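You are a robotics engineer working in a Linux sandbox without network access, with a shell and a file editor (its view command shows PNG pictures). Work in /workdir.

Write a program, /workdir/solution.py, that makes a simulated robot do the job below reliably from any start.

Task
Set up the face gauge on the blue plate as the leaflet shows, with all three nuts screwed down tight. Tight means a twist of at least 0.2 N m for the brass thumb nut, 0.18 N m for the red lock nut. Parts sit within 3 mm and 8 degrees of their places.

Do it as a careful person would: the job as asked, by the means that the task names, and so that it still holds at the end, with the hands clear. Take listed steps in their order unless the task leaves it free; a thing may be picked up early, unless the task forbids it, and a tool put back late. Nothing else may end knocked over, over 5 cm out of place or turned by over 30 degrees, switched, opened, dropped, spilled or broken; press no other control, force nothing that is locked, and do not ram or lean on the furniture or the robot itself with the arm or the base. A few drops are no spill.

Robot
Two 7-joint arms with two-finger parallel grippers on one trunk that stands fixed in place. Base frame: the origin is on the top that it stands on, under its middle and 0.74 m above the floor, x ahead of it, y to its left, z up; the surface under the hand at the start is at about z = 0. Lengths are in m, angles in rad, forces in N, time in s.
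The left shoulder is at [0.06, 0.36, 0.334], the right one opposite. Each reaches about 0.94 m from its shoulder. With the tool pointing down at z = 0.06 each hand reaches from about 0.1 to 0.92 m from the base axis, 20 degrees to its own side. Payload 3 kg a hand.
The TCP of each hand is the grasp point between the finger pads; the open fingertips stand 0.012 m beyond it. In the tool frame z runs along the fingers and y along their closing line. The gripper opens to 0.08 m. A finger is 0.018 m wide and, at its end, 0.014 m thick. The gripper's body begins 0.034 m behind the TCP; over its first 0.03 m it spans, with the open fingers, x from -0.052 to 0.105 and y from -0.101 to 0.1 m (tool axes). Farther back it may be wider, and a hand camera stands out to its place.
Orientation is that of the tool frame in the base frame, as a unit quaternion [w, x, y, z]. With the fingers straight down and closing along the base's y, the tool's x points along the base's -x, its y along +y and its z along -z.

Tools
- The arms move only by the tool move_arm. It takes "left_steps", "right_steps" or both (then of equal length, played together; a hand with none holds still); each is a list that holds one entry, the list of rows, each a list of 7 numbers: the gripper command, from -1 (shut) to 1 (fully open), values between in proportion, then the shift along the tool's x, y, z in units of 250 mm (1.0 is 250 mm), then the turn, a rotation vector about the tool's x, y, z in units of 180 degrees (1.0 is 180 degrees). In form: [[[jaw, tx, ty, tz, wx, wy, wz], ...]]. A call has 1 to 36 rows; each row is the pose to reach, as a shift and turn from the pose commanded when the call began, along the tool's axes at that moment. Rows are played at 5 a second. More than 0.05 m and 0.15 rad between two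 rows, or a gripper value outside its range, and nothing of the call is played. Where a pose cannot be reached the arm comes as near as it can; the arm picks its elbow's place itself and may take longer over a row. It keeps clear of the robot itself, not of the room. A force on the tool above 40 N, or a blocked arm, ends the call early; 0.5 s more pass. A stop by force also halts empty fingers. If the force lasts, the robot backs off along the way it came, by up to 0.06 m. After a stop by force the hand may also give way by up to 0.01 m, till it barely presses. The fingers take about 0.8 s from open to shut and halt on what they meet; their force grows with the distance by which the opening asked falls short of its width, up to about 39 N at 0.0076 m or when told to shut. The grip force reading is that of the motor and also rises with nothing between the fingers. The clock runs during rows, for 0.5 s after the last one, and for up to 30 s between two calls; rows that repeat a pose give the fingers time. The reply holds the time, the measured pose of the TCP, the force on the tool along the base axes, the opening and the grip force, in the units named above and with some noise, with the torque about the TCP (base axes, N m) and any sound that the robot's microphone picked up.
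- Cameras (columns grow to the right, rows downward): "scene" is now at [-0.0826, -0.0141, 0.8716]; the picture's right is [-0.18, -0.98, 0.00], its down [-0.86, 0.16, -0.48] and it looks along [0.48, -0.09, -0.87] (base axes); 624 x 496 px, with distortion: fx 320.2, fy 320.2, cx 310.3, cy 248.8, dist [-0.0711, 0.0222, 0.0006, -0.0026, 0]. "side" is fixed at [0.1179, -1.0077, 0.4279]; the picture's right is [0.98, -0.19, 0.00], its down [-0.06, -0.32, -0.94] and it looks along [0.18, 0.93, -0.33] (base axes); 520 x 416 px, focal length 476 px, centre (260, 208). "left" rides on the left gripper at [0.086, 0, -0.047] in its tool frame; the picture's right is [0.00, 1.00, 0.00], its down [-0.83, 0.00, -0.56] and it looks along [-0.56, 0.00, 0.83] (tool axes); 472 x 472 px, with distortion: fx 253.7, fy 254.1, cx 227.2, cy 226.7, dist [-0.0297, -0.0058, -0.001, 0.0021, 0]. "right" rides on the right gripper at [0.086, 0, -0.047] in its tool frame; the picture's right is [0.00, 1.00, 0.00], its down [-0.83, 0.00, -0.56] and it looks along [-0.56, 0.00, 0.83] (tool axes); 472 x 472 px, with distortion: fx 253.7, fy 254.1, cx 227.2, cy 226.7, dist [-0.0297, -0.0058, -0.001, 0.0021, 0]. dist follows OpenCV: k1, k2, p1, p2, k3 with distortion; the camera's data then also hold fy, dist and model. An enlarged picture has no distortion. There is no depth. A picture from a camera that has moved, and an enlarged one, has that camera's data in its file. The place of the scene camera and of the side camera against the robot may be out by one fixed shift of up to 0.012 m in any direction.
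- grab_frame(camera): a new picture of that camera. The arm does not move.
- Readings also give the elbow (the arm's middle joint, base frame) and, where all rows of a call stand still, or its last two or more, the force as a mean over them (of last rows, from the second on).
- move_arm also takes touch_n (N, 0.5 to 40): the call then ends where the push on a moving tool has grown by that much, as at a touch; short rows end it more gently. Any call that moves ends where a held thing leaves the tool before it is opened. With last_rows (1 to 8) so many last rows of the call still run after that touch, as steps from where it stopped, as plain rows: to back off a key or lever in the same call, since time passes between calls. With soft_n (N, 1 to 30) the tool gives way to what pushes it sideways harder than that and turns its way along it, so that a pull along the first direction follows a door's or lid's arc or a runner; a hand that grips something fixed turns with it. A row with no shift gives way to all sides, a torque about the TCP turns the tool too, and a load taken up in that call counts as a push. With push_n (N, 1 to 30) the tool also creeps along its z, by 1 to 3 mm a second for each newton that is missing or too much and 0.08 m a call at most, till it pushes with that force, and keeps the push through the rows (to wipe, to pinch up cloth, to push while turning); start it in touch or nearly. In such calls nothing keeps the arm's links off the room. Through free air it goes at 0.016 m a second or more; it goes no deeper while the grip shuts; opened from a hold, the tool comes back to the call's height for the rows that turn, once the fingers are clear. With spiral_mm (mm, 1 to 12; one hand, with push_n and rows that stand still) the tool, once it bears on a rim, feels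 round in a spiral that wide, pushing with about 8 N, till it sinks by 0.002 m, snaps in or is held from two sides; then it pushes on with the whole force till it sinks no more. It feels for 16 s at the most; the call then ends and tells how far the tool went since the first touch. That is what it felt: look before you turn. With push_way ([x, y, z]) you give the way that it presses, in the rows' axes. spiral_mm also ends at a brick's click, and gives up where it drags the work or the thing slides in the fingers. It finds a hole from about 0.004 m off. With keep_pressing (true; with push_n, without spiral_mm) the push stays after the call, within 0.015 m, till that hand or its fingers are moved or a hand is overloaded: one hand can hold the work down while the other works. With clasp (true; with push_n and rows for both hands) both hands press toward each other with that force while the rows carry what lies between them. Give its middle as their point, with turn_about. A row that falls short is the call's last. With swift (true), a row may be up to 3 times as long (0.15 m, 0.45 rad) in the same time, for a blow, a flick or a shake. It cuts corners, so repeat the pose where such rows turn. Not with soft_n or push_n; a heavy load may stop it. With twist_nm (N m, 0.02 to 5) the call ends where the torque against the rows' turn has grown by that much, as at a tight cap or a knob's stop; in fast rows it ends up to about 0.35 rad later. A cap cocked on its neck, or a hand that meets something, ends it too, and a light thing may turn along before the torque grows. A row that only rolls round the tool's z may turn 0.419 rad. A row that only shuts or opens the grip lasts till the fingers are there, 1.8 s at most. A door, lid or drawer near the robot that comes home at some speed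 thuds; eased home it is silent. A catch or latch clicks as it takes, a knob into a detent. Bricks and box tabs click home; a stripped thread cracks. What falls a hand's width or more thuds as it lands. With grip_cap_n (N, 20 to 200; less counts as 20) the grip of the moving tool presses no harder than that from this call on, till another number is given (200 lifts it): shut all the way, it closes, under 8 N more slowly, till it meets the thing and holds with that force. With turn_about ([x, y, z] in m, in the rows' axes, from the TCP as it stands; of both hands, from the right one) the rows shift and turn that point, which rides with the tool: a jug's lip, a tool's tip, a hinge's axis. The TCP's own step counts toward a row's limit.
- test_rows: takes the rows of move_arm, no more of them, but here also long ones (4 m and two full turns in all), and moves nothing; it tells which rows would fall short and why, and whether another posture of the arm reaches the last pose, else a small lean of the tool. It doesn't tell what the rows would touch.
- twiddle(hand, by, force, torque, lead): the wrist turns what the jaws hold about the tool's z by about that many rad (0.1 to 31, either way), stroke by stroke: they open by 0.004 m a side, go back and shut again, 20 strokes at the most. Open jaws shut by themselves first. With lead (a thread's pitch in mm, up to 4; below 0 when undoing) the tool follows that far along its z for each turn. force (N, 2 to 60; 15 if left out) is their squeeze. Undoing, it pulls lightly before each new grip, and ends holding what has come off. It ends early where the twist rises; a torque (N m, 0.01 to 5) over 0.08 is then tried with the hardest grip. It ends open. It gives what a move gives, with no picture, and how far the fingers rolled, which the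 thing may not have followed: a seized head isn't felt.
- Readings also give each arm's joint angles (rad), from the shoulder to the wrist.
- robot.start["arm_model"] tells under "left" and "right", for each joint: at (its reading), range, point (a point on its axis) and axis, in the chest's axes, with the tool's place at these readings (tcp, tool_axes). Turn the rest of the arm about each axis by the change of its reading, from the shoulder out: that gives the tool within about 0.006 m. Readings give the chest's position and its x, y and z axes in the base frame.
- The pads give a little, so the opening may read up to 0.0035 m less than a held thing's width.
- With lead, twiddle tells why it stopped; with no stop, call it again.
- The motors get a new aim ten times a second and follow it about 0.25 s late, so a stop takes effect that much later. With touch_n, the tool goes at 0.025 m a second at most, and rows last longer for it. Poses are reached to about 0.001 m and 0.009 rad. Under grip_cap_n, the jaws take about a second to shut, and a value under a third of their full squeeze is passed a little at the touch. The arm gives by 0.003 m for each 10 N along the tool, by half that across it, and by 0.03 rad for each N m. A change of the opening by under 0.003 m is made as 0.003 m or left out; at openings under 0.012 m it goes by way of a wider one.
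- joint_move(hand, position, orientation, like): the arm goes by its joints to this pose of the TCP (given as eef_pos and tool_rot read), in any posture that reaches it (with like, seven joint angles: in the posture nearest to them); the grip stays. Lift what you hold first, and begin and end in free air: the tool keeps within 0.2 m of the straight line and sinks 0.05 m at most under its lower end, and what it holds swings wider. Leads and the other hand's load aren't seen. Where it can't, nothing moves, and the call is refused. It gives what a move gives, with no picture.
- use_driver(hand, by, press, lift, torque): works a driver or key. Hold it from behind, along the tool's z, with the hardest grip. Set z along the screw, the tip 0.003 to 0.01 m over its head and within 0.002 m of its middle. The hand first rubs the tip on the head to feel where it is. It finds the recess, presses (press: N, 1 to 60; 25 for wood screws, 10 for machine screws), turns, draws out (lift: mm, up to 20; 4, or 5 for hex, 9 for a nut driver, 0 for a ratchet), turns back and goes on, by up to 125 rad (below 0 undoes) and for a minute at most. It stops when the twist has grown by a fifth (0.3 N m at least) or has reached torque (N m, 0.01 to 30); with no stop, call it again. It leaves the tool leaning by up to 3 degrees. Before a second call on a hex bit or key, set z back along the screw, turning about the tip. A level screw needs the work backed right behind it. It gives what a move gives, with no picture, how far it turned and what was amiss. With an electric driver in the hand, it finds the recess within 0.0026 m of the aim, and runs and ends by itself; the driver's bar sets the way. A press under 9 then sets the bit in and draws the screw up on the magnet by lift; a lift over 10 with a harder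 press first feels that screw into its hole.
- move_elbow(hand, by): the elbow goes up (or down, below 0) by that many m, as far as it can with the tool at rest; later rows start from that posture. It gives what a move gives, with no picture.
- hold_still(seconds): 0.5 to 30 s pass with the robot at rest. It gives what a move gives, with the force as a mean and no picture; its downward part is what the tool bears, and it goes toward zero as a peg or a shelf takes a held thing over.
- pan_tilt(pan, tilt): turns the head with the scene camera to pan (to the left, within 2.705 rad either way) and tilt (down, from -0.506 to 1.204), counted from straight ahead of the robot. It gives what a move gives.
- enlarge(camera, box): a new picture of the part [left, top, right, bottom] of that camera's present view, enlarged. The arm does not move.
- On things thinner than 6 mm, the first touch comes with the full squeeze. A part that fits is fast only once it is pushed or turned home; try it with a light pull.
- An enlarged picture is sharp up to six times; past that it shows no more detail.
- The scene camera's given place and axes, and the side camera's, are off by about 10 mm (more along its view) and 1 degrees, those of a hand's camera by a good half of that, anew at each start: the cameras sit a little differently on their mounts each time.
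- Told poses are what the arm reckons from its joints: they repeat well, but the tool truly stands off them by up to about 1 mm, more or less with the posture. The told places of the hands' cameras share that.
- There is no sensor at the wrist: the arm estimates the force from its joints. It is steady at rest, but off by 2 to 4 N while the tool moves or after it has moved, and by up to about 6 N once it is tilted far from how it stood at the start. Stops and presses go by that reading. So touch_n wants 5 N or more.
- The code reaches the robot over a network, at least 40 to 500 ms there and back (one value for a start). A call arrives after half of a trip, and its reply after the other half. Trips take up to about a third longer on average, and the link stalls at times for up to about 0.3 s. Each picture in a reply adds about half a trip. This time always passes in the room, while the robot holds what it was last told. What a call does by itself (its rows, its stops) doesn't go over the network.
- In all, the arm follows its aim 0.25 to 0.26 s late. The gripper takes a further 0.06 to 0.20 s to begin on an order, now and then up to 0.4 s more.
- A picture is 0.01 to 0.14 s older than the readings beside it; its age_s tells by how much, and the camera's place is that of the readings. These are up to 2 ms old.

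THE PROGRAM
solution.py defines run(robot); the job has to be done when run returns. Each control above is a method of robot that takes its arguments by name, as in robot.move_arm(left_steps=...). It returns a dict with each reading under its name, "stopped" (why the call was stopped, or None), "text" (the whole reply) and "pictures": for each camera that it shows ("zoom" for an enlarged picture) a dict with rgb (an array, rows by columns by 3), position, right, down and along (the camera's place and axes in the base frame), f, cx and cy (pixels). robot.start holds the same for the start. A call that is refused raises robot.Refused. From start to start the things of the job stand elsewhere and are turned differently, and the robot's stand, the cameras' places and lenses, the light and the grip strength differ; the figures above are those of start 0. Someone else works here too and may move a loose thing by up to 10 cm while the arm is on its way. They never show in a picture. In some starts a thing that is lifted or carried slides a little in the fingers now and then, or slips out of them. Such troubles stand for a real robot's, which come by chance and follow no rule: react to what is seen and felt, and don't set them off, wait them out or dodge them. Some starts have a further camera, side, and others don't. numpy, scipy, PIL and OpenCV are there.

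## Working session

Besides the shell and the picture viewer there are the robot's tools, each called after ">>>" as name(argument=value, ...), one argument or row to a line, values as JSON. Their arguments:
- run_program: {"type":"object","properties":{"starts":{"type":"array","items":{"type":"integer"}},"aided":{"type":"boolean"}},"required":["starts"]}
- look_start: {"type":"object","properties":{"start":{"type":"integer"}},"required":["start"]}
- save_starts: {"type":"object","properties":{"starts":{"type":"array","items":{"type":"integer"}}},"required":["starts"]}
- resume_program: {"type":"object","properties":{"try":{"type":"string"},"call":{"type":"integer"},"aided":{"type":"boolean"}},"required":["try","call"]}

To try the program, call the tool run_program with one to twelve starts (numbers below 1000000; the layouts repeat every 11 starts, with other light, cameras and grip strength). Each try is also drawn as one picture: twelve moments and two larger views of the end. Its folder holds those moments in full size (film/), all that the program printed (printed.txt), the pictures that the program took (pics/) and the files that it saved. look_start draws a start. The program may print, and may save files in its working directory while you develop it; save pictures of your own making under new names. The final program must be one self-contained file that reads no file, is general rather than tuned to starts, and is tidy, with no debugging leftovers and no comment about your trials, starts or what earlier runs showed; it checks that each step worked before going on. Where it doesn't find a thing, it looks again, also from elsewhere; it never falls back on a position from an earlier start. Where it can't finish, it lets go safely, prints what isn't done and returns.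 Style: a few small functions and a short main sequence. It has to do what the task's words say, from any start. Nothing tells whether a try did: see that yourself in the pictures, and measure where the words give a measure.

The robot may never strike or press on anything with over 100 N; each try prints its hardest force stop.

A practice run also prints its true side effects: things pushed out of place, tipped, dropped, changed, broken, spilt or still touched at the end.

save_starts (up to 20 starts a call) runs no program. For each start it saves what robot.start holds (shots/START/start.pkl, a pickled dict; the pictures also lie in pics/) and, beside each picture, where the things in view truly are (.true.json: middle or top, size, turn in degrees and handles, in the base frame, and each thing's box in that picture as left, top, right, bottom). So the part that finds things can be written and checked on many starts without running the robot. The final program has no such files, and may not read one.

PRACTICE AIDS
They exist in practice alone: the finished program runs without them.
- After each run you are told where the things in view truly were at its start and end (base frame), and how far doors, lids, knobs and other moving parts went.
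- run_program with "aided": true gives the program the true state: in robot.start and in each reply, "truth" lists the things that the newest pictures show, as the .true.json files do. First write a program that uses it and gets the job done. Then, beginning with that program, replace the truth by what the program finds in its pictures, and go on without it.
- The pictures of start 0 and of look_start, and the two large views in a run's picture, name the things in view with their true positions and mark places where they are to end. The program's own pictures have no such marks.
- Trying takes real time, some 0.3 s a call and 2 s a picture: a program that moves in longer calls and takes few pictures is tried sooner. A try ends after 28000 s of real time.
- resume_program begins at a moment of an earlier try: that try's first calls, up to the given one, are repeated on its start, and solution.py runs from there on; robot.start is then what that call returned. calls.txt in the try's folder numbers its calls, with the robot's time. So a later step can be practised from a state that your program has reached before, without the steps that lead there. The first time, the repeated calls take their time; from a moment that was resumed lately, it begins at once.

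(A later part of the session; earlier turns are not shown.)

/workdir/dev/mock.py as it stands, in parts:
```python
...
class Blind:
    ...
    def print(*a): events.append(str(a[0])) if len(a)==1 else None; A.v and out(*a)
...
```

```bash
cd /workdir; cp solution.py dev/bak/solution_run032.py; cp -r src dev/bak/src_run032; ls runs/032_start4004; ls runs/032_start4004/film; tail -25 runs/032_start4004/calls.txt | cut -c1-260; cut -c1-900 /tmp/m1.txt | tail -3; cut -c1-900 /tmp/m2.txt | tail -12
```

```text
calls.txt
film
film.png
pics
printed.txt
solution.py
00_0s.png
01_38s.png
02_98s.png
03_156s.png
04_241s.png
05_338s.png
06_420s.png
07_576s.png
08_860s.png
09_1136s.png
10_1345s.png
11_1558s.png
594 1380.1 s move_arm
595 1381.1 s move_arm
596 1382.1 s move_arm
597 1383.1 s move_arm
598 1384.9 s move_arm
599 1448.5 s twiddle
600 1449.5 s move_arm
601 1510.9 s twiddle
602 1511.9 s move_arm
603 1537.8 s twiddle
604 1537.8 s test_rows
605 1539.6 s move_arm
606 1541.0 s move_arm
607 1545.4 s move_arm
608 1546.6 s move_arm
609 1547.8 s move_arm
610 1548.9 s move_arm
611 1550.0 s hold_still
612 1550.1 s enlarge
613 1551.3 s hold_still
614 1551.4 s enlarge
615 1552.6 s hold_still
616 1552.7 s enlarge
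617 1556.2 s joint_move
618 1558.3 s joint_move
L9 s11 OK 406 s [2, 37, 18, 50, 8, 81, 6, 81, 10, 10, 15, 11, 3, 63, 11] {'move': 276, 'joint': 174, 'head': 3} 
    ['button: the bu*3', 'hand-over button', 'ring: the ring is not where it was seen', 'hand-over ring', 'ring: the ring is not in the fingers', 'hand-over ring', 'ring: the other hand cannot come to the part', 'hand-over ring', 'ring: the other hand cannot come to the part', 'hand-over ring', 'ring: the other hand cannot come to the part', 'sleeve: the sl*2', 'clamp: the clamp is not in the fingers', 'hand-over clamp', 'dial: the dial*4'] 
    ['slip button [0.357 0.035 0.006] [1. 0. 0.] *3', 'moved ring [ 0.265 -0.362  0.026] *1', 'slip ring [0.175 0.054 0.026] [1. 0. 0.] *1', 'laid ring [ 0.34  -0.39   0.026] 0.2 *1', 'moved sleeve [ 0.283 -0.31   0.009] *1', 'slip sleeve [ 0.36  -0.005  0.009] [1. 0. 0.] *1', 'laid sleeve [ 0.34  -0.27   0.009] 0.2 *1', 'slip clamp [0.368 0.167 0.006] [ 0.  0. -1.] *1', 'short left [ 0.245 -0.01   0.161] *1', 'moved dial [0.332 0.452 0.015] *1', 'slip dial [ 0.401 -0.004  0.031] [-0.4  0.   0.9] *1', 'moved dial [ 0.421 -0.001  0.015] *1', 'moved dial [0.429 0.029 0.031] *1', 'slip dial [ 0.413 -0.01   0.031] [-0.4  0.   0.9] *1']
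L2 s12 OK 862 s [2, 20, 8, 15, 17, 7, 10, 8, 4, 407, 16, 19, 2, 316, 10] {'move': 333, 'joint': 159, 'head': 1} 
    ['button: the button is not in the fingers', 'clamp: the clamp is not in the fingers', 'hand-over clamp', 'clamp: the clamp is not in the fingers', 'hand-over clamp', 'clamp: the clamp is not in the fingers', 'hand-over clamp', 'dial: the dial is not where it was seen'] 
    ['slip button [0.25  0.226 0.012] [0. 0. 1.] *1', 'short left [0.295 0.09  0.068] *1', 'laid clamp [ 0.4   -0.15   0.006] 0.2 *1', 'slip clamp [0.214 0.044 0.006] [ 0.  0. -1.] *1', 'laid brass nut [ 0.28  -0.12   0.008] 0.2 *2', 'laid red nut [ 0.31  -0.24   0.008] 0.2 *1', 'drag clamp [0.182 0.076 0.006] *3', 'slip clamp [0.231 0.124 0.006] [ 0.  0. -1.] *1', 'moved dial [0.199 0.257 0.015] *1', 'moved brass nut [ 0.39  -0.116  0.007] *1', 'drag clamp [0.186 0.124 0.006] *2', 'slip clamp [0.432 0.008 0.011] [0. 1. 0.] *1', 'moved clamp [0.444 0.032 0.006] *1', 'moved dial [0.201 0.177 0.015] *1', 'drag dial [0.159 0.16  0.015] *3', 'laid dial [ 0.19  -0.12   0.015] 0.2 *1']
L4 s12 OK 247 s [2, 5, 6, 11, 10, 5, 28, 8, 47, 7, 14, 12, 3, 71, 17] {'move': 252, 'joint': 115, 'head': 1} 
    ['hand-over button', 'sleeve: the sleeve is not in the fingers', 'clamp: the clamp is not where it was seen', 'hand-over clamp', 'clamp: the clamp is not in the fingers', 'hand-over clamp', 'clamp: the clamp is not in the fingers', 'hand-over clamp'] 
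    ['short right [ 0.225 -0.027  0.085] *1', 'slip sleeve [0.217 0.054 0.014] [0. 0. 1.] *1', 'moved clamp [ 0.394 -0.159  0.006] *1', 'slip clamp [0.185 0.034 0.011] [ 0. -1.  0.] *2', 'laid clamp [ 0.34  -0.3    0.006] 0.2 *1', 'laid dial [ 0.37  -0.27   0.015] 0.2 *1']
L6 s12 OK 428 s [3, 13, 8, 7, 16, 7, 8, 33, 92, 98, 16, 91, 3, 2, 29] {'move': 277, 'joint': 142, 'head': 1} 
    ['sleeve: the sleeve is not in the fingers', 'hand-over sleeve', 'clamp: the cla*2', 'hand-over clamp', 'brass nut: the brass nut is not in the fingers', 'hand-over brass nut', 'brass nut: the brass nut is not in the fingers'] 
    ['slip sleeve [ 0.395 -0.014  0.009] [1. 0. 0.] *1', 'slip clamp [0.229 0.099 0.011] [ 0. -1.  0.] *1', 'laid clamp [ 0.31  -0.24   0.006] 0.2 *1', 'drag clamp [0.187 0.116 0.011] *1', 'slip clamp [0.22  0.154 0.011] [ 0. -1.  0.] *1', 'laid clamp [ 0.34  -0.21   0.011] 0.2 *1', 'slip brass nut [0.234 0.02  0.008] [ 0.  0. -1.] *2', 'laid brass nut [ 0.4   -0.18   0.008] 0.2 *1', 'laid red nut [ 0.19  -0.12   0.008] 0.2 *1']
L8 s12 OK 186 s [2, 7, 5, 5, 12, 4, 10, 7, 2, 1, 12, 10, 2, 94, 12] {'move': 197, 'joint': 74, 'head': 2} 
    ['dial: the dial*3'] 
    ['short left [ 0.295 -0.01   0.127] *1', 'slip dial [0.199 0.023 0.015] [0.  1.  0.2] *1', 'slip dial [ 0.267 -0.224  0.015] [ 0.  -1.   0.2] *2']
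```

View /workdir/runs/032_start4004/film.png

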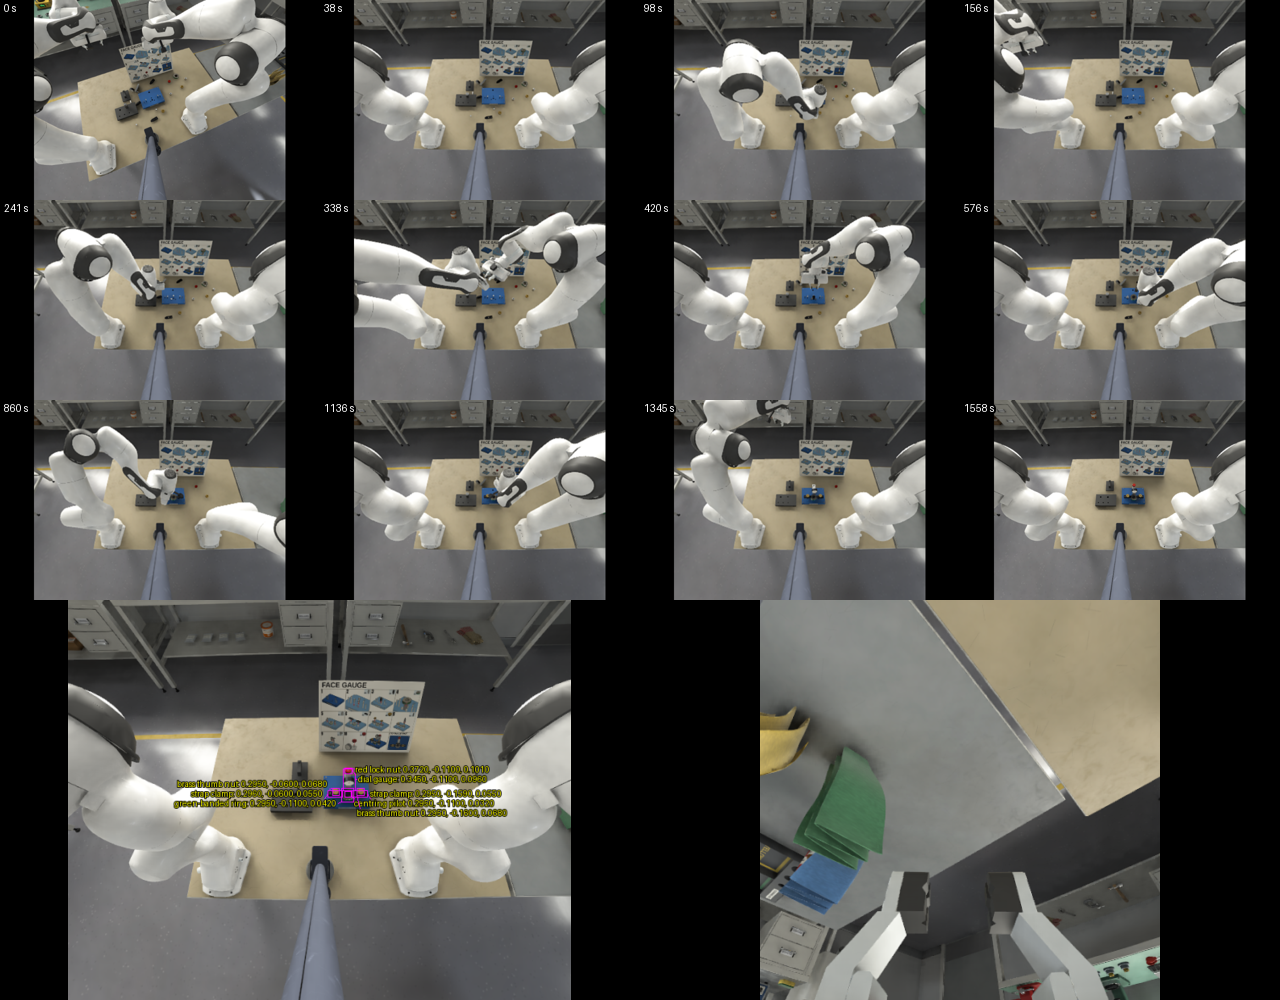

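```bash
cd /workdir; python - <<'EOF'
import glob
from PIL import Image, ImageDraw
W=400
sheet=Image.new('RGB',(4*W,3*W))
for i,s in enumerate(range(4004,4015)):
    fs=sorted(glob.glob(f'runs/032_start{s}/pics/*.png'))+sorted(glob.glob(f'runs/032_start{s}/pics/*.jpg'))
    f=fs[-1]
    print(s,len(fs),f)
    im=Image.open(f).convert('RGB').resize((W,W))
    ImageDraw.Draw(im).text((4,4),str(s),fill=(255,255,0))
    sheet.paste(im,((i%4)*W,(i//4)*W))
sheet.save('/tmp/s.png')
EOF
sed -n '/^def nip_up/,/^def insert/p' solution.py | head -120
```

```text
4004 99 runs/032_start4004/pics/675_zoom.png
4005 103 runs/032_start4005/pics/649_zoom.png
4006 97 runs/032_start4006/pics/614_zoom.png
4007 133 runs/032_start4007/pics/821_zoom.png
4008 110 runs/032_start4008/pics/724_zoom.png
4009 95 runs/032_start4009/pics/630_zoom.png
4010 100 runs/032_start4010/pics/669_zoom.png
4011 91 runs/032_start4011/pics/620_zoom.png
4012 103 runs/032_start4012/pics/691_zoom.png
4013 91 runs/032_start4013/pics/583_zoom.png
4014 95 runs/032_start4014/pics/614_zoom.png
def nip_up(arm, seat):
    """Gives a tight nut a slow last turn in the hardest grip, for a margin on its twist."""
    back = arm.tool @ turn(-0.6 * Z)
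    if arm.can_move(back):
        arm.move(back)
    arm.set_jaws(SHUT)
    arm.move(*(arm.tool @ turn(step * Z) for step in np.linspace(0.05, 0.6, 12)), twist_nm=2 * seat.twist)


def run_down(arm, seat, goal):
    """Turns the nut down its thread, keeping the fingers level with it, and nips it up; tells whether it got tight."""
    level = arm.tool[2, 3]
    for _ in range(5):
        if twiddle(arm, seat, 31):
            nip_up(arm, seat)
            return True
        level = max(goal[2, 3], level - arm.reply["fingers rolled"] / (2 * math.pi) * seat.lead * MM)
        arm.slide((level - arm.tool[2, 3]) * Z)
    return False


def screw_down(bench, arm, seat, goal):
    """Sets the held nut on its thread and screws it down; tells whether it is tight at the foot of the thread."""
    if lower(arm, goal, seat.depth + 0.004, 6) > seat.depth - 2 * MM:
        feel_in(arm, goal)
    thing, grip = arm.load, held_grip(arm)
    thing.pose, thing.in_hand, arm.load = arm.tool @ thing.in_hand, None, None
    for attempt in range(3):
        if attempt:
            if not close_in(arm, thing.pose @ shift(*-grip.tool[:2, 3]) @ grip.tool):
                continue
            twiddle(arm, seat, -2 * math.pi)
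        tight = run_down(arm, seat, goal)
        thing.pose = thing.kind.nearest(thing.pose, arm.tool @ inverse(grip.tool))
        let_go(arm, TWIDDLE_PLAY)
        height = height_in_seat(bench, arm, thing, seat)
        if height is None and not tight:
            raise Lost(thing, goal[:3, 3], f"the {thing.kind.name} is not on its thread")
        if tight and (height or 0) < 4 * MM:
            return True
    return False


def insert(bench, arm, seat, hold):
```

View /tmp/s.png

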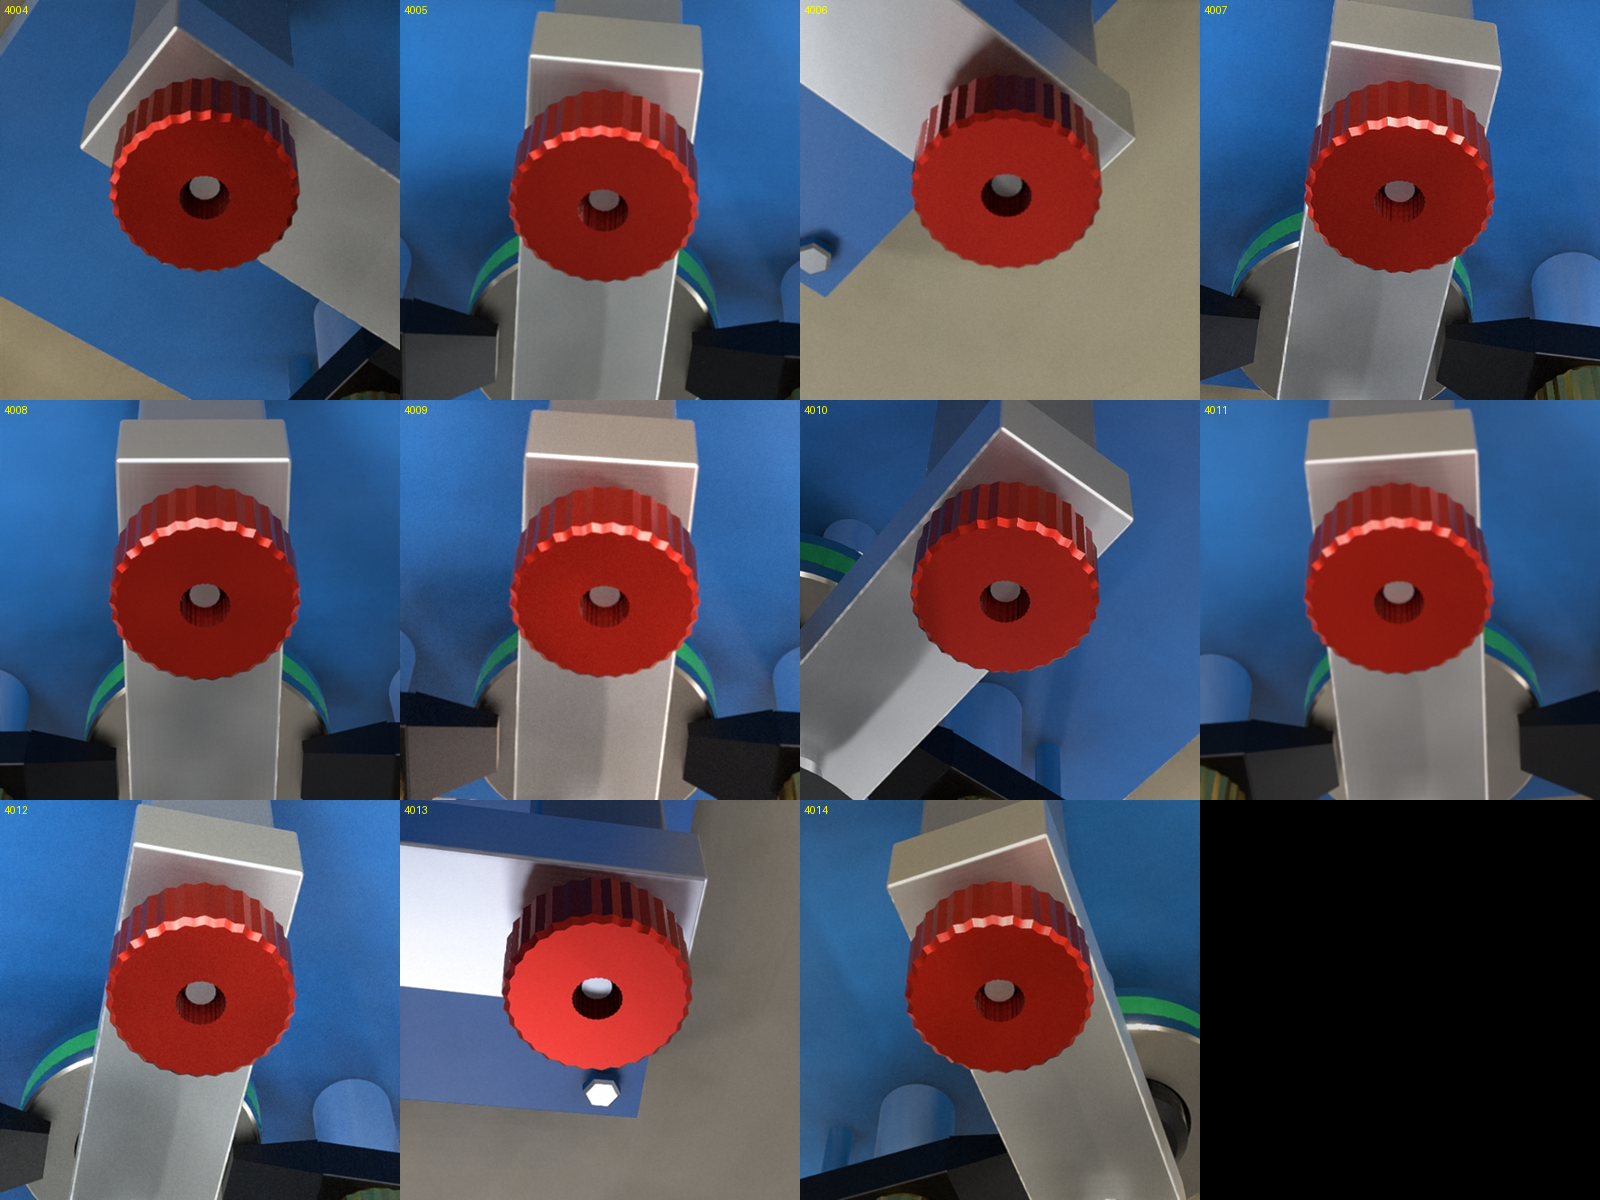

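```bash
cd /workdir; cat src/75_taking.py; cat dev/pics.py
```

```text
# ---------------------------------------------------------------- taking and leaving

HOME = 1.8 * MM


def close_in(arm, T):
    """Takes the open hand along its fingers to T, feeling for anything in the way; tells whether it got there."""
    start, before = arm.tool.copy(), T @ shift(z=-SET_BACK)
    if not arm.can_move(before, T):
        log("cannot", arm.name)  # DEBUG
        return False
    if arm.move(before, touch_n=12):
        arm.settle(before)
        arm.slide(T[:3, 3] - before[:3, 3], pace=0.004, hold=2, touch_n=8)
    log("in", arm.reply["stopped"], (change(T, arm.tool) / [MM, MM, MM, DEG, DEG, DEG]).round(2))  # DEBUG
    if gap(arm.tool, T)[0] < 2.5 * MM:
        return True
    arm.move(before, start)
    return False


def close_on(arm, thing, width):
    """Shuts the jaws on a thing; the reading that follows makes sure that it is between them."""
    arm.set_jaws(SHUT)
    log("closed", arm.name, arm.width / MM, "of", width / MM, arm.reply[f"{arm.name}_grasp_force"], arm.force)  # DEBUG
    if not arm.spans(width):
        arm.set_jaws(max(arm.width, width) + 8 * MM)
        arm.move(arm.tool @ shift(z=-LOOK_BACK), pace=0.012)
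        raise Lost(thing, thing.middle(), f"the fingers did not close on the {thing.kind.name}")
    arm.load, arm.span, thing.in_hand = thing, width, inverse(arm.tool) @ thing.pose


def let_go(arm, play):
    """Opens the jaws just enough and draws the hand back along its fingers."""
    arm.load = None
    arm.set_jaws(arm.span + play)
    arm.slide(-0.02 * arm.tool[:3, 2], pace=0.007, hold=0)
    arm.slide((0.02 - LOOK_BACK) * arm.tool[:3, 2])


def leave(arm, play):
    """Lets go of the held thing where it is."""
    thing = arm.load
    thing.pose, thing.in_hand = arm.tool @ thing.in_hand, None
    let_go(arm, play)


def held_grip(arm):
    return Grip(inverse(arm.load.in_hand), arm.span, 0.0)


def approach(bench, hold):
    """Brings the arm to the start of a hold's way; a hold that it cannot get to is not tried again."""
    if not bench.bring(hold.arm, hold.joints, hold.station.spot):
        bench.barred.append(hold)
        raise Trouble(f"the {hold.arm.name} arm found no way")


def pick(bench, thing, hold, plan):
    """Picks up a thing. Where a close look shows that the hold will not do, plan() gives one anew."""
    for _ in range(4):
        arm = hold.arm
        log("hold", thing.kind.name, thing.middle(), arm.name, describe(hold.grip), hold.cost, hold.play)  # DEBUG
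        approach(bench, hold)
        arm.set_jaws(hold.grip.width + hold.play)
        last, expected = hold, thing.pose
        inspect(bench, arm, thing)
        as_expected = np.less(gap(expected, thing.pose), (5 * MM, 0.2)).all()
        hold = as_expected and own_station(bench, thing).hold(arm, last.grip, last.cost + 2) or plan()
        if hold is None:
            return
        if hold.arm is arm and np.less(gap(arm.tool, hold.station.way(hold.tool, True)[0]), (0.025, 0.3)).all():
            break
    else:
        bench.barred.append(hold)
        return
    if abs(hold.grip.width + hold.play - last.grip.width - last.play) > MM:
        arm.set_jaws(hold.grip.width + hold.play)
    if not close_in(arm, hold.tool):
        bench.barred.append(hold)
        bench.doubt = thing.middle()
        raise Trouble(f"the hand did not get to the {thing.kind.name}")
    close_on(arm, thing, hold.grip.width)
    thing.tries = 0
    arm.slide(hold.station.rise[1], pace=0.007, hold=0)
    arm.slide(hold.station.rise[-1] - hold.station.rise[1])


def drag(arm, thing, T, step):
    """Presses the shut fingertips lightly on a thing at T and drags it by a step; a close look later shows where it went."""
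    arm.set_jaws(SHUT)
    if not close_in(arm, shift(z=3 * MM) @ T):
        raise Trouble(f"the fingertips did not get to the {thing.kind.name}")
    arm.slide(-8 * MM * Z, pace=0.002, touch_n=5)
    log("pressed", bool(arm.reply["stopped"]), (arm.tool[:3, 3] - T[:3, 3]) / MM, arm.force)  # DEBUG
    arm.slide(-2 * MM * Z, pace=0.001)
    arm.slide(step, pace=0.003)
    log("drawn", arm.reply["stopped"], (arm.tool[:3, 3] - T[:3, 3]) / MM, arm.force)  # DEBUG
    moved = (arm.tool[:3, 3] - T[:3, 3]) * [1, 1, 0]
    thing.pose, thing.examined, thing.shifts = pose(0.9 * moved) @ thing.pose, False, thing.shifts + 1
    lifted = pose(moved + 5 * MM * Z) @ T
    arm.move(lifted, lifted @ shift(z=-LOOK_BACK), pace=0.012)


def lower(arm, goal, above, force):
    """Lowers the held part from that height over its goal until it is there or bears on something; gives the height left."""
    tip = arm.load.in_hand[:3, 3]
    arm.move(shift(z=above) @ goal)
    arm.settle(shift(z=above) @ goal, tip)
    arm.slide(-(above + 0.3 * MM) * Z, pace=0.003, hold=2, touch_n=force)
    log("lowered", bool(arm.reply["stopped"]), ((apply(arm.tool, tip) - apply(goal, tip)) / MM).round(2), arm.force)  # DEBUG
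    return arm.tool[2, 3] - goal[2, 3]


def feel_in(arm, goal):
    """Feels round for the hole with the part pressed on its rim; gives the height left."""
    arm.play(arm.rows([arm.tool], hold=3), push_n=10, spiral_mm=3, push_way=(-arm.tool[2, :3]).tolist())
    log("spiral", arm.reply["stopped"], (change(goal, arm.tool)[:3] / MM).round(2), arm.force)  # DEBUG
    return arm.tool[2, 3] - goal[2, 3]


def press_home(arm, seat, goal):
    """Lowers the held part into its seat, feeling for the way in if it bears on the rim."""
    if lower(arm, goal, seat.depth + 0.004, 12) > HOME and feel_in(arm, goal) > HOME:
        name = arm.load.kind.name
        arm.slide((goal[2, 3] + seat.depth + 0.018 - arm.tool[2, 3]) * Z, pace=0.01)
        raise Trouble(f"the {name} did not go into its seat")


def twiddle(arm, seat, by):
    """Turns the nut between the jaws by so many radians at most; tells whether its twist has risen past what is asked."""
    arm.read(arm.robot.twiddle(hand=arm.name, by=by, force=15, torque=1.1 * seat.twist, lead=math.copysign(seat.lead, by)))
    arm.jaws = arm.span + TWIDDLE_PLAY
    log("twiddle", arm.tool[:3, 3], arm.force, arm.joints[6], arm.width, brief(arm.reply))  # DEBUG
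    return "torque asked for" in (arm.reply["stopped"] or "")


def nip_up(arm, seat):
    """Gives a tight nut a slow last turn in the hardest grip, for a margin on its twist."""
    back = arm.tool @ turn(-0.6 * Z)
    if arm.can_move(back):
        arm.move(back)
    arm.set_jaws(SHUT)
    log("nip from", arm.joints[6], arm.reply[f"{arm.name}_wrist_torque"], arm.reply[f"{arm.name}_grasp_force"], yaws(arm))  # DEBUG
    arm.move(*(arm.tool @ turn(step * Z) for step in np.linspace(0.05, 0.6, 12)), twist_nm=2 * seat.twist)
    log("nip to", arm.joints[6], arm.reply[f"{arm.name}_wrist_torque"], brief(arm.reply), yaws(arm))  # DEBUG


def run_down(arm, seat, goal):
    """Turns the nut down its thread, keeping the fingers level with it, and nips it up; tells whether it got tight."""
    level = arm.tool[2, 3]
    for _ in range(5):
        if twiddle(arm, seat, 31):
            nip_up(arm, seat)
            return True
        level = max(goal[2, 3], level - arm.reply["fingers rolled"] / (2 * math.pi) * seat.lead * MM)
        arm.slide((level - arm.tool[2, 3]) * Z)
    return False


def screw_down(bench, arm, seat, goal):
    """Sets the held nut on its thread and screws it down; tells whether it is tight at the foot of the thread."""
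    if lower(arm, goal, seat.depth + 0.004, 6) > seat.depth - 2 * MM:
        feel_in(arm, goal)
    thing, grip = arm.load, held_grip(arm)
    thing.pose, thing.in_hand, arm.load = arm.tool @ thing.in_hand, None, None
    for attempt in range(3):
        if attempt:
            if not close_in(arm, thing.pose @ shift(*-grip.tool[:2, 3]) @ grip.tool):
                continue
            twiddle(arm, seat, -2 * math.pi)
        tight = run_down(arm, seat, goal)
        thing.pose = thing.kind.nearest(thing.pose, arm.tool @ inverse(grip.tool))
        let_go(arm, TWIDDLE_PLAY)
        height = height_in_seat(bench, arm, thing, seat)
        if height is None and not tight:
            raise Lost(thing, goal[:3, 3], f"the {thing.kind.name} is not on its thread")
        if tight and (height or 0) < 4 * MM:
            return True
    return False


def insert(bench, arm, seat, hold):
    """Puts the held part in its seat, and makes sure by touch and by eye that it is home."""
    thing = arm.load
    thing.tries += 1
    approach(bench, hold)
    arm.move(shift(z=seat.depth + 0.018) @ hold.tool, touch_n=12)
    place = sight_seat(bench, arm, seat)
    measure_load(arm)
    goal = thing.kind.nearest(place, arm.tool @ thing.in_hand) @ inverse(thing.in_hand)
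    if np.greater(gap(goal, hold.tool), (4 * MM, 0.06)).any():
        return
    if seat.lead:
        seat.slack = not screw_down(bench, arm, seat, goal)
        return seat.fill(thing, seat_pose(bench, seat))
    press_home(arm, seat, goal)
    leave(arm, hold.play)
    height = height_in_seat(bench, arm, thing, seat)
    if height is None:
        raise Lost(thing, place[:3, 3], f"the {thing.kind.name} does not show in its seat")
    if height < 4 * MM:
        seat.fill(thing, seat_pose(bench, seat))


def put_down(bench, arm):
    """Lays the held thing on a free spot of the table."""
    thing = arm.load
    measure_load(arm)
    holds = (spare_station(bench, thing, spot).hold(arm, held_grip(arm)) for spot in spare_spots(bench, thing, arm, arm.tool[:3, 3]))
    hold = next(filter(None, holds), None)
    if hold is None:
        bench.barred.clear()
        raise Trouble(f"there is no room to lay the {thing.kind.name} down")
    approach(bench, hold)
    lower(arm, hold.tool, 0.012, 8)
    leave(arm, 10 * MM)
    thing.pose, thing.examined, thing.shifts = hold.tool @ inverse(hold.grip.tool), False, thing.shifts + 1
    thing.pose[2, 3] -= thing.corners()[:, 2].min()


def plan_take(bench, giver, target):
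    """The grip with which the other hand can take the held thing over and bring it to the target, or None."""
    give = held_grip(giver)
    best = two_handed(bench, giver.load.kind, [(0.0, give)], lambda _: [Hold(0.0, giver, give)], target)
    return best and best[2]


def hand_over(bench, giver, take):
    """Passes the held thing to the other hand."""
    thing, taker = giver.load, bench.other(giver)
    thing.tries += 1
    log("hand over", describe(held_grip(giver)), describe(take))  # DEBUG
    bench.park(taker)
    if not any(travel(giver, bench.obstacles(giver), joints) for _, _, joints in meetings(bench, giver, held_grip(giver), take)[:4]):
        raise Trouble("the hands found no place to meet")
    measure_load(giver)
    T = giver.tool @ thing.in_hand
    way = [T @ take.tool @ shift(z=-back) for back in (LOOK_BACK, 0)]
    posture = crowding(held_grip(giver), take) < np.inf and bench.obstacles(taker).posture(taker, *way, hands=False)
    if not posture:
        raise Trouble("the other hand cannot come to the part")
    taker.set_jaws(take.width + 8 * MM)
    bench.go(taker, posture[1])
    view, covers = taker.look(apply(T, thing.shape.corners), border=0.012), [(fingers(round(giver.width, 4)), giver.tool)]
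    view = view.reduced(6000 / view.scale(T[:3, 3]))
    seen = fit([view], thing.shape, T, NEARLY * [1, 1, 2, 3, 3, 1.5], (16, 12, 9, 7, 5, 4, 3, 2), covers)
    log("offered", view.number, support([view], thing.shape, seen, covers), (change(T, seen) / [MM, MM, MM, DEG, DEG, DEG]).round(2))  # DEBUG
    thing.pose = thing.kind.nearest(seen, T) if support([view], thing.shape, seen, covers) > 0.3 else T
    giver.read(taker.reply)
    if not close_in(taker, thing.pose @ take.tool):
        raise Trouble("the other hand did not get to the part")
    close_on(taker, thing, take.width)
    giver.read(taker.reply)
    let_go(giver, 5 * MM)
    bench.park(giver)
# python dev/pics.py RUNDIR N N ... -> /tmp/s.png (pictures by the number in their file name)
import sys,glob,cv2,numpy as np
ims=[]
for n in sys.argv[2:]:
    f=glob.glob(f'{sys.argv[1]}/pics/{int(n):03d}_*.png')[0]; im=cv2.resize(cv2.imread(f),(472,472)); cv2.putText(im,n,(5,20),0,0.7,(0,255,255),2); ims.append(im)
while len(ims)%3 and len(ims)>3: ims.append(np.zeros_like(ims[0]))
cv2.imwrite('/tmp/s.png',np.vstack([np.hstack(ims[i:i+3]) for i in range(0,len(ims),3)]))
```

```bash
cd /workdir; cat src/70_handling.py; cat src/65_seats.py
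```

```text
# ---------------------------------------------------------------- close looks

def inspect(bench, arm, thing):
    """Sets right the poses of a loose thing and its neighbours from a close look; the thing is lost if it is not there."""
    view = arm.look(thing.corners(), border=0.025)
    for other in bench.loose():
        if other is not thing and view.inside(view.project(other.corners())).mean() > 0.3:
            score, T = Finder(view, bench.solids(other)).best(other.kind, other.pose)
            if score > 0.5 and gap(T, other.pose)[0] < 5 * MM:
                other.pose = T
    finder = Finder(view, bench.solids(thing))
    options = finder.polished(thing.kind, thing.pose, 0) + finder.candidates(thing.kind, finder.view.project(thing.middle()).astype(int), 0.012)
    options += finder.polished(thing.kind, max(options, key=lambda option: option[0])[1], 0.01)
    score, T = max(options, key=lambda option: option[0])
    log("inspect", view.number, thing.kind.name, [round(float(s), 2) for s, _ in options], ((apply(T, thing.shape.middle) - thing.middle()) / MM).round(1), T[2, :3].round(2))  # DEBUG
    if score < 0.42:
        bench.ghosts.append(thing.middle())
        raise Lost(thing, thing.middle(), f"the {thing.kind.name} is not where it was seen")
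    thing.pose, thing.examined = thing.kind.nearest(T, thing.pose), True


IN_FINGERS = np.array([2 * MM, 0.2 * MM, 2 * MM, 0.01, 0.1, 0.01])


def measure_load(arm, slid=0.0):
    """Finds how the held part really sits between the fingers; it may have slid a little, and by so much more."""
    thing, fall = arm.load, unit(0.2 * Z - arm.tool[2, :3] * [1, 0, 1])
    points = apply(arm.tool @ thing.in_hand, thing.shape.corners)
    view = arm.look([points, points - slid * Z], border=0.008).within(arm.tool)
    view = view.reduced(9000 / view.scale(np.zeros(3)))
    options = []
    for down, aside, pitch in itertools.product(np.arange(0, 0.01 + slid, 3 * MM), (0, -3 * MM, 3 * MM), (0, -0.25, 0.25)):
        start = pose(down * fall + aside * np.cross(fall, Y)) @ turn(pitch * Y) @ thing.in_hand
        T = fit([view], thing.shape, start, IN_FINGERS, (14, 10, 7, 5, 4, 3, 2))
        too_wide = slid and box_distance(apply(T, thing.shape.cloud), hand_boxes(arm.span + 3 * MM)[:2]).min() < 0
        options.append((support([view], thing.shape, T) - too_wide, T))
        if options[0][0] > 0.55 and not slid:
            break
    score, T = max(options, key=lambda option: option[0])
    log("in hand", view.number, thing.kind.name, score, len(options), (change(thing.in_hand, T) / [MM, MM, MM, DEG, DEG, DEG]).round(2))  # DEBUG
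    if score > 0.3:
        thing.in_hand = thing.kind.nearest(T, thing.in_hand)


NEARLY = np.array([MM, MM, 0.5 * MM, 0.002, 0.002, 0.004])
ON_POST = np.array([0.3 * MM, 0.3 * MM, 2 * MM, 0.008, 0.008, 0.02])
ON_COLUMN = np.array([MM, MM, 2 * MM, 0.03, 0.03, 0.03])
IN_SOCKET = np.array([0.1 * MM, 0.1 * MM, 0.1 * MM, 0.005, 0.005, 0.01])


def sight_column(bench, arm, plate, held):
    """The column's pose; as it has play in its socket, a view from above makes it true at the threaded tip."""
    column = next(thing for thing in bench.things if thing.shape is COLUMN)
    view = arm.look(column.corners(), border=0.005)
    view, covers, start = view.reduced(7000 / view.scale(column.middle())), held + bench.solids(column), plate @ inverse(bench.plate) @ column.pose
    T = fit([view], COLUMN, start, IN_SOCKET, (10, 7, 5, 4, 3, 2, 2), covers)
    T = T if support([view], COLUMN, T, covers) > 0.35 else start
    tips = [fit([view], COLUMN_TIP, shift(x, y) @ T, NEARLY * [1, 1, 0.2, 0.1, 0.1, 0.1], (5, 4, 3, 2, 2), held)
            for x, y in itertools.product((0, -1.2 * MM, 1.2 * MM), repeat=2)]
    score, tip = max(((support([view], COLUMN_TIP, tip, held), tip) for tip in tips), key=lambda option: option[0])
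    log("column", view.number, support([view], COLUMN, T, covers), (change(start, T) / [MM, MM, MM, DEG, DEG, DEG]).round(2), "tip", score, ((apply(tip, 0.08 * Z) - apply(start, 0.08 * Z)) / MM).round(2))  # DEBUG
    return tip if score > 0.5 and view.pose[2, 2] < -0.6 else T


def sight_seat(bench, arm, seat):
    """The seat's pose as this arm has it from where it is now."""
    held = [(arm.load.shape, arm.tool @ arm.load.in_hand)] if arm.load else []
    view = arm.look([seat_pose(bench, seat)[:3, 3], apply(bench.plate, PLATE.middle * [1, 1, 0])], border=0.075)
    covers = held + [solid for solid in bench.solids() if solid[0] is not PLATE]
    plate = fit([view], PLATE, bench.plate, NEARLY, (7, 5, 4, 3, 2, 2), covers)
    log("plate", view.number, support([view], PLATE, plate, covers), (change(bench.plate, plate) / [MM, MM, MM, DEG, DEG, DEG]).round(2))  # DEBUG
    if support([view], PLATE, plate, covers) < 0.3 or gap(plate, bench.plate)[0] > 3 * MM:
        plate = bench.plate
    return seat.pose(plate, sight_column(bench, arm, plate, held) if seat.on_column else None)


def height_in_seat(bench, arm, thing, seat):
    """Looks for a thing in its seat or part of the way into it; sets its pose and gives its height, or None."""
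    covers, start = bench.solids(thing), thing.kind.nearest(sight_seat(bench, arm, seat), thing.pose)
    view = arm.look([apply(shift(z=up) @ start, thing.shape.corners) for up in (0, seat.depth)], border=0.01)
    view, options = view.reduced(4500 / view.scale(start[:3, 3])), []
    for up in np.arange(0, seat.depth + MM, 3 * MM):
        T = fit([view], thing.shape, shift(z=up) @ start, ON_COLUMN if seat.on_column else ON_POST, (10, 8, 6, 5, 4, 3, 2, 2), covers)
        if np.linalg.norm(change(start, T)[:2]) < 3.5 * MM:
            options.append((support([view], thing.shape, T, covers) - 0.05 * (T[2, 3] - start[2, 3] > 2 * MM), T))
    score, T = max(options, key=lambda option: option[0], default=(0, start))
    log("seated", view.number, score, (change(start, T) / [MM, MM, MM, DEG, DEG, DEG]).round(2), "t", arm.reply["t"])  # DEBUG
    if score < 0.38:
        return None
    thing.pose = T
    return T[2, 3] - start[2, 3]


# ---------------------------------------------------------------- the leaflet

class Seat:
    """Where a part belongs: on the plate or on the column (mm), how deep it goes in, and for a nut its thread and twist."""

    def __init__(self, name, x, y, z, depth, yaw=0, on_column=False, lead=0.0, twist=0.0):
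        self.kind, self.place = KINDS[name], shift(x * MM, y * MM, z * MM) @ turn(yaw * DEG * Z)
        self.depth, self.on_column, self.lead, self.twist = depth * MM, on_column, lead, twist
        self.thing, self.slack = None, False

    def pose(self, plate, column):
        return (KINDS["column"].nearest(column, plate) if self.on_column else plate) @ self.place

    def fill(self, thing, T):
        self.thing, thing.seated, thing.pose = thing, True, T


def leaflet_steps():
    """The seats of each step of the leaflet, in its order."""
    return [[Seat("button", *hole, 0, 12) for hole in BUTTON_HOLES],
            [Seat("pilot", 0, 0, 0, 15.4)],
            [Seat("ring", 0, 0, 12, 22)],
            [Seat("sleeve", *stud, 0, 51.4) for stud in STUDS],
            [Seat("clamp", *stud, 27.4, 24, yaw=-90 * np.sign(stud[1])) for stud in STUDS],
            [Seat("brass nut", *stud, 38.4, 13, lead=1.25, twist=0.2) for stud in STUDS],
            [Seat("column", *SOCKET, 0, 17)],
            [Seat("dial", 0, 0, 58.2, 26.2, on_column=True)],
            [Seat("red nut", 0, 0, 72.1, 12.3, on_column=True, lead=1.0, twist=0.18)]]


def seat_pose(bench, seat):
    column = next((thing.pose for thing in bench.things if thing.shape is COLUMN), None)
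    return seat.pose(bench.plate, column)


def seat_station(bench, thing, seat, above=0.0):
    poses = shift(z=above) @ seat_pose(bench, seat) @ symmetries(thing.kind)
    return Station(bench, thing, poses, seat.depth, turning=seat.lead > 0)


def own_station(bench, thing):
    """Where a thing lies; one that is round and upright is taken as lined up with whatever stands nearest to it."""
    if thing.kind.order == ROUND and abs(thing.pose[2, 2]) > 0.99:
        _, beside = min(bench.solids(thing), key=lambda solid: solid[0].distance(apply(inverse(solid[1]), [thing.middle()]))[0])
        thing.pose = thing.pose @ turn(np.sign(thing.pose[2, 2]) * (heading(beside) - heading(thing.pose)) * Z)
    return Station(bench, thing, thing.pose @ symmetries(thing.kind), taking=True)


def spare_spots(bench, thing, arm, near):
    """A few free spots on the table in an arm's reach, the best first: roomy, and a little way from a point."""
    spots = block(range(190, 461, 30), range(-420, 421, 30), [0])
    own, other = (np.linalg.norm(spots - each.foot[:3, 3], axis=1) for each in (arm, bench.other(arm)))
    room = cKDTree(Obstacles(bench.solids()).points[:, :2]).query(spots[:, :2])[0] - thing.shape.radius
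    costs = np.abs(np.linalg.norm((spots - near)[:, :2], axis=1) - 0.06) - 10 * np.minimum(room, 0.09)
    usable, chosen = (np.minimum(own, other) > 0.27) & (own < 0.72) & (room > 5 * MM), []
    for spot in spots[usable][np.argsort(costs[usable])]:
        if all(np.linalg.norm(spot - earlier) > 0.08 for earlier in chosen):
            chosen.append(spot)
    return chosen[:4]


def spare_station(bench, thing, spot):
    """A spot on the table, with all the ways in which a thing may be laid there."""
    rests = [shift(z=0.5 * MM) @ thing.kind.lying(up, 0) @ S for up in thing.kind.rests
             for S in symmetries(thing.kind)[:1 if abs(up[2]) > 0.99 else None]]
    options = [(T, 0) for T in rests] + [(shift(z=2 * MM) @ T, 4) for T in rests if thing.in_hand is not None]
    if thing.in_hand is not None:
        # As a last resort it is let go just over the table, however it hangs from the fingers.
        reach = max(apply(thing.in_hand, thing.shape.corners)[:, 2].max(), 0.012)
        options.append((shift(z=reach + 2 * MM) @ DOWN @ thing.in_hand, 20))
    options = [(turn(yaw * DEG * Z) @ T, cost) for T, cost in options for yaw in range(0, 360, 30)]
    poses = [shift(*(spot - apply(T, thing.shape.middle))[:2]) @ T for T, _ in options]
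    return Station(bench, thing, poses, costs=np.array([cost for _, cost in options]))


def plan_pick(bench, thing, seat):
    """The hold with which to pick up a thing so that it can go to its seat, by a hand-over if need be; or None."""
    source, target = own_station(bench, thing), seat_station(bench, thing, seat)
    best = one_handed(bench.arms, thing.kind, source, target)
    log("direct", best and best[0])  # DEBUG
    if not best or best[0] > 14:
        best = two_handed(bench, thing.kind, ranked(thing.kind, source),
                          lambda grip: [hold for hold in (source.hold(arm, grip) for arm in bench.arms) if hold], target,
                          best[0] - 2 if best else TOO_COSTLY) or best
        log("relay", best and (best[0], *map(describe, best[2:])))  # DEBUG


def plan_shift(bench, thing):
    """The hold with which to pick up a thing so that it can be laid on a free spot; or None."""
    source, best = own_station(bench, thing), None
    for arm in bench.arms:
        for spot in spare_spots(bench, thing, arm, thing.middle())[:2]:
            best = one_handed([arm], thing.kind, source, spare_station(bench, thing, spot), limit=best[0] if best else TOO_COSTLY) or best


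def ways_out(bench, thing):
    """The level shifts that take a thing out into the open without touching anything, the best first."""
    cloud, room = apply(thing.pose, thing.shape.cloud), Obstacles(bench.solids(thing))
    points = room.points[room.points[:, 2] > cloud[:, 2].min() + 2 * MM]
    solid, flat, guard = cKDTree(points), cKDTree(points[:, :2]), room.clouds[1][0]
    least = min(solid.query(cloud)[0].min(), 4 * MM) - MM
    ways = [np.outer(np.linspace(0, 1, 6), end) for length in (45, 25) for end in circle(length, 0, sides=16)]
    ways = [way for way in ways if solid.query(cloud + way[:, None])[0].min() > least]
    return sorted(ways, key=lambda way: -min(flat.query((cloud + way[-1])[:, :2])[0].min(), 0.05) - min(guard.query(cloud + way[-1])[0].min(), 0.1))


def presses(thing):
    """The ways to set an edge of the shut fingertips on top of a thing, as grips of no width, the best first."""
    cloud = apply(thing.pose, thing.shape.cloud)
    top = cloud[cloud[:, 2] > cloud[:, 2].max() - 1.5 * MM]
    middle, found = top.mean(0), []
    points = thin_out(np.vstack([middle, middle + 0.7 * (top[(top @ circle(1, 0, sides=8).T).argmax(0)] - middle)]), 6 * MM)
    for point, yaw, pitch, aside in itertools.product(points, range(0, 360, 15), (15, -15, 30, -30, 45, 60), (0, -1, 1)):
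        R = turn(yaw * DEG * Z) @ DOWN @ turn(pitch * DEG * Y)
        T = pose(point - apply(R, np.array([-9 * np.sign(pitch), 10 * aside, 12]) * MM)) @ R
        found.append(Grip(inverse(thing.pose) @ T, 0.0, abs(aside) + np.linalg.norm(point - middle) / 0.02 + abs(pitch) / 60))
    return sorted(found, key=lambda grip: grip.cost)


def plan_draw(bench, thing):
    """The hold with which the fingertips can drag a thing out into the open; or None."""
    options = presses(thing)
    for way in ways_out(bench, thing)[:6:2]:
        station, best = Station(bench, thing, [thing.pose], taking=True), None
        station.rise = way
        for grip, arm in itertools.product(options, bench.arms):
            limit = (best.cost + best.grip.cost if best else TOO_COSTLY) - grip.cost
            if limit < GOOD_ENOUGH:
                break
            best = station.hold(arm, grip, limit) or best
        if best:
            return best
    return None
```

```bash
cd /workdir; python - <<'EOF'
import glob,cv2,numpy as np
rows=[]
for s in (4004,4008,4013):
    fs=sorted(glob.glob(f'runs/032_start{s}/pics/*.png'))
    # plate views: many blue pixels
    picks=[]
    for f in fs:
        im=cv2.imread(f); b=(im[...,0].astype(int)-im[...,2]>40).mean()
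        if b>0.3: picks.append(f)
    ims=[]
    for f in picks[6:16]:
        im=cv2.resize(cv2.imread(f),(300,300)); cv2.putText(im,f'{s} '+f.split('/')[-1][:3],(5,20),0,0.6,(0,255,255),2); ims.append(im)
    rows+= [np.hstack(ims[:5]),np.hstack(ims[5:])]
cv2.imwrite('/tmp/s.png',np.vstack(rows))
EOF
```

```text
(no output)
```

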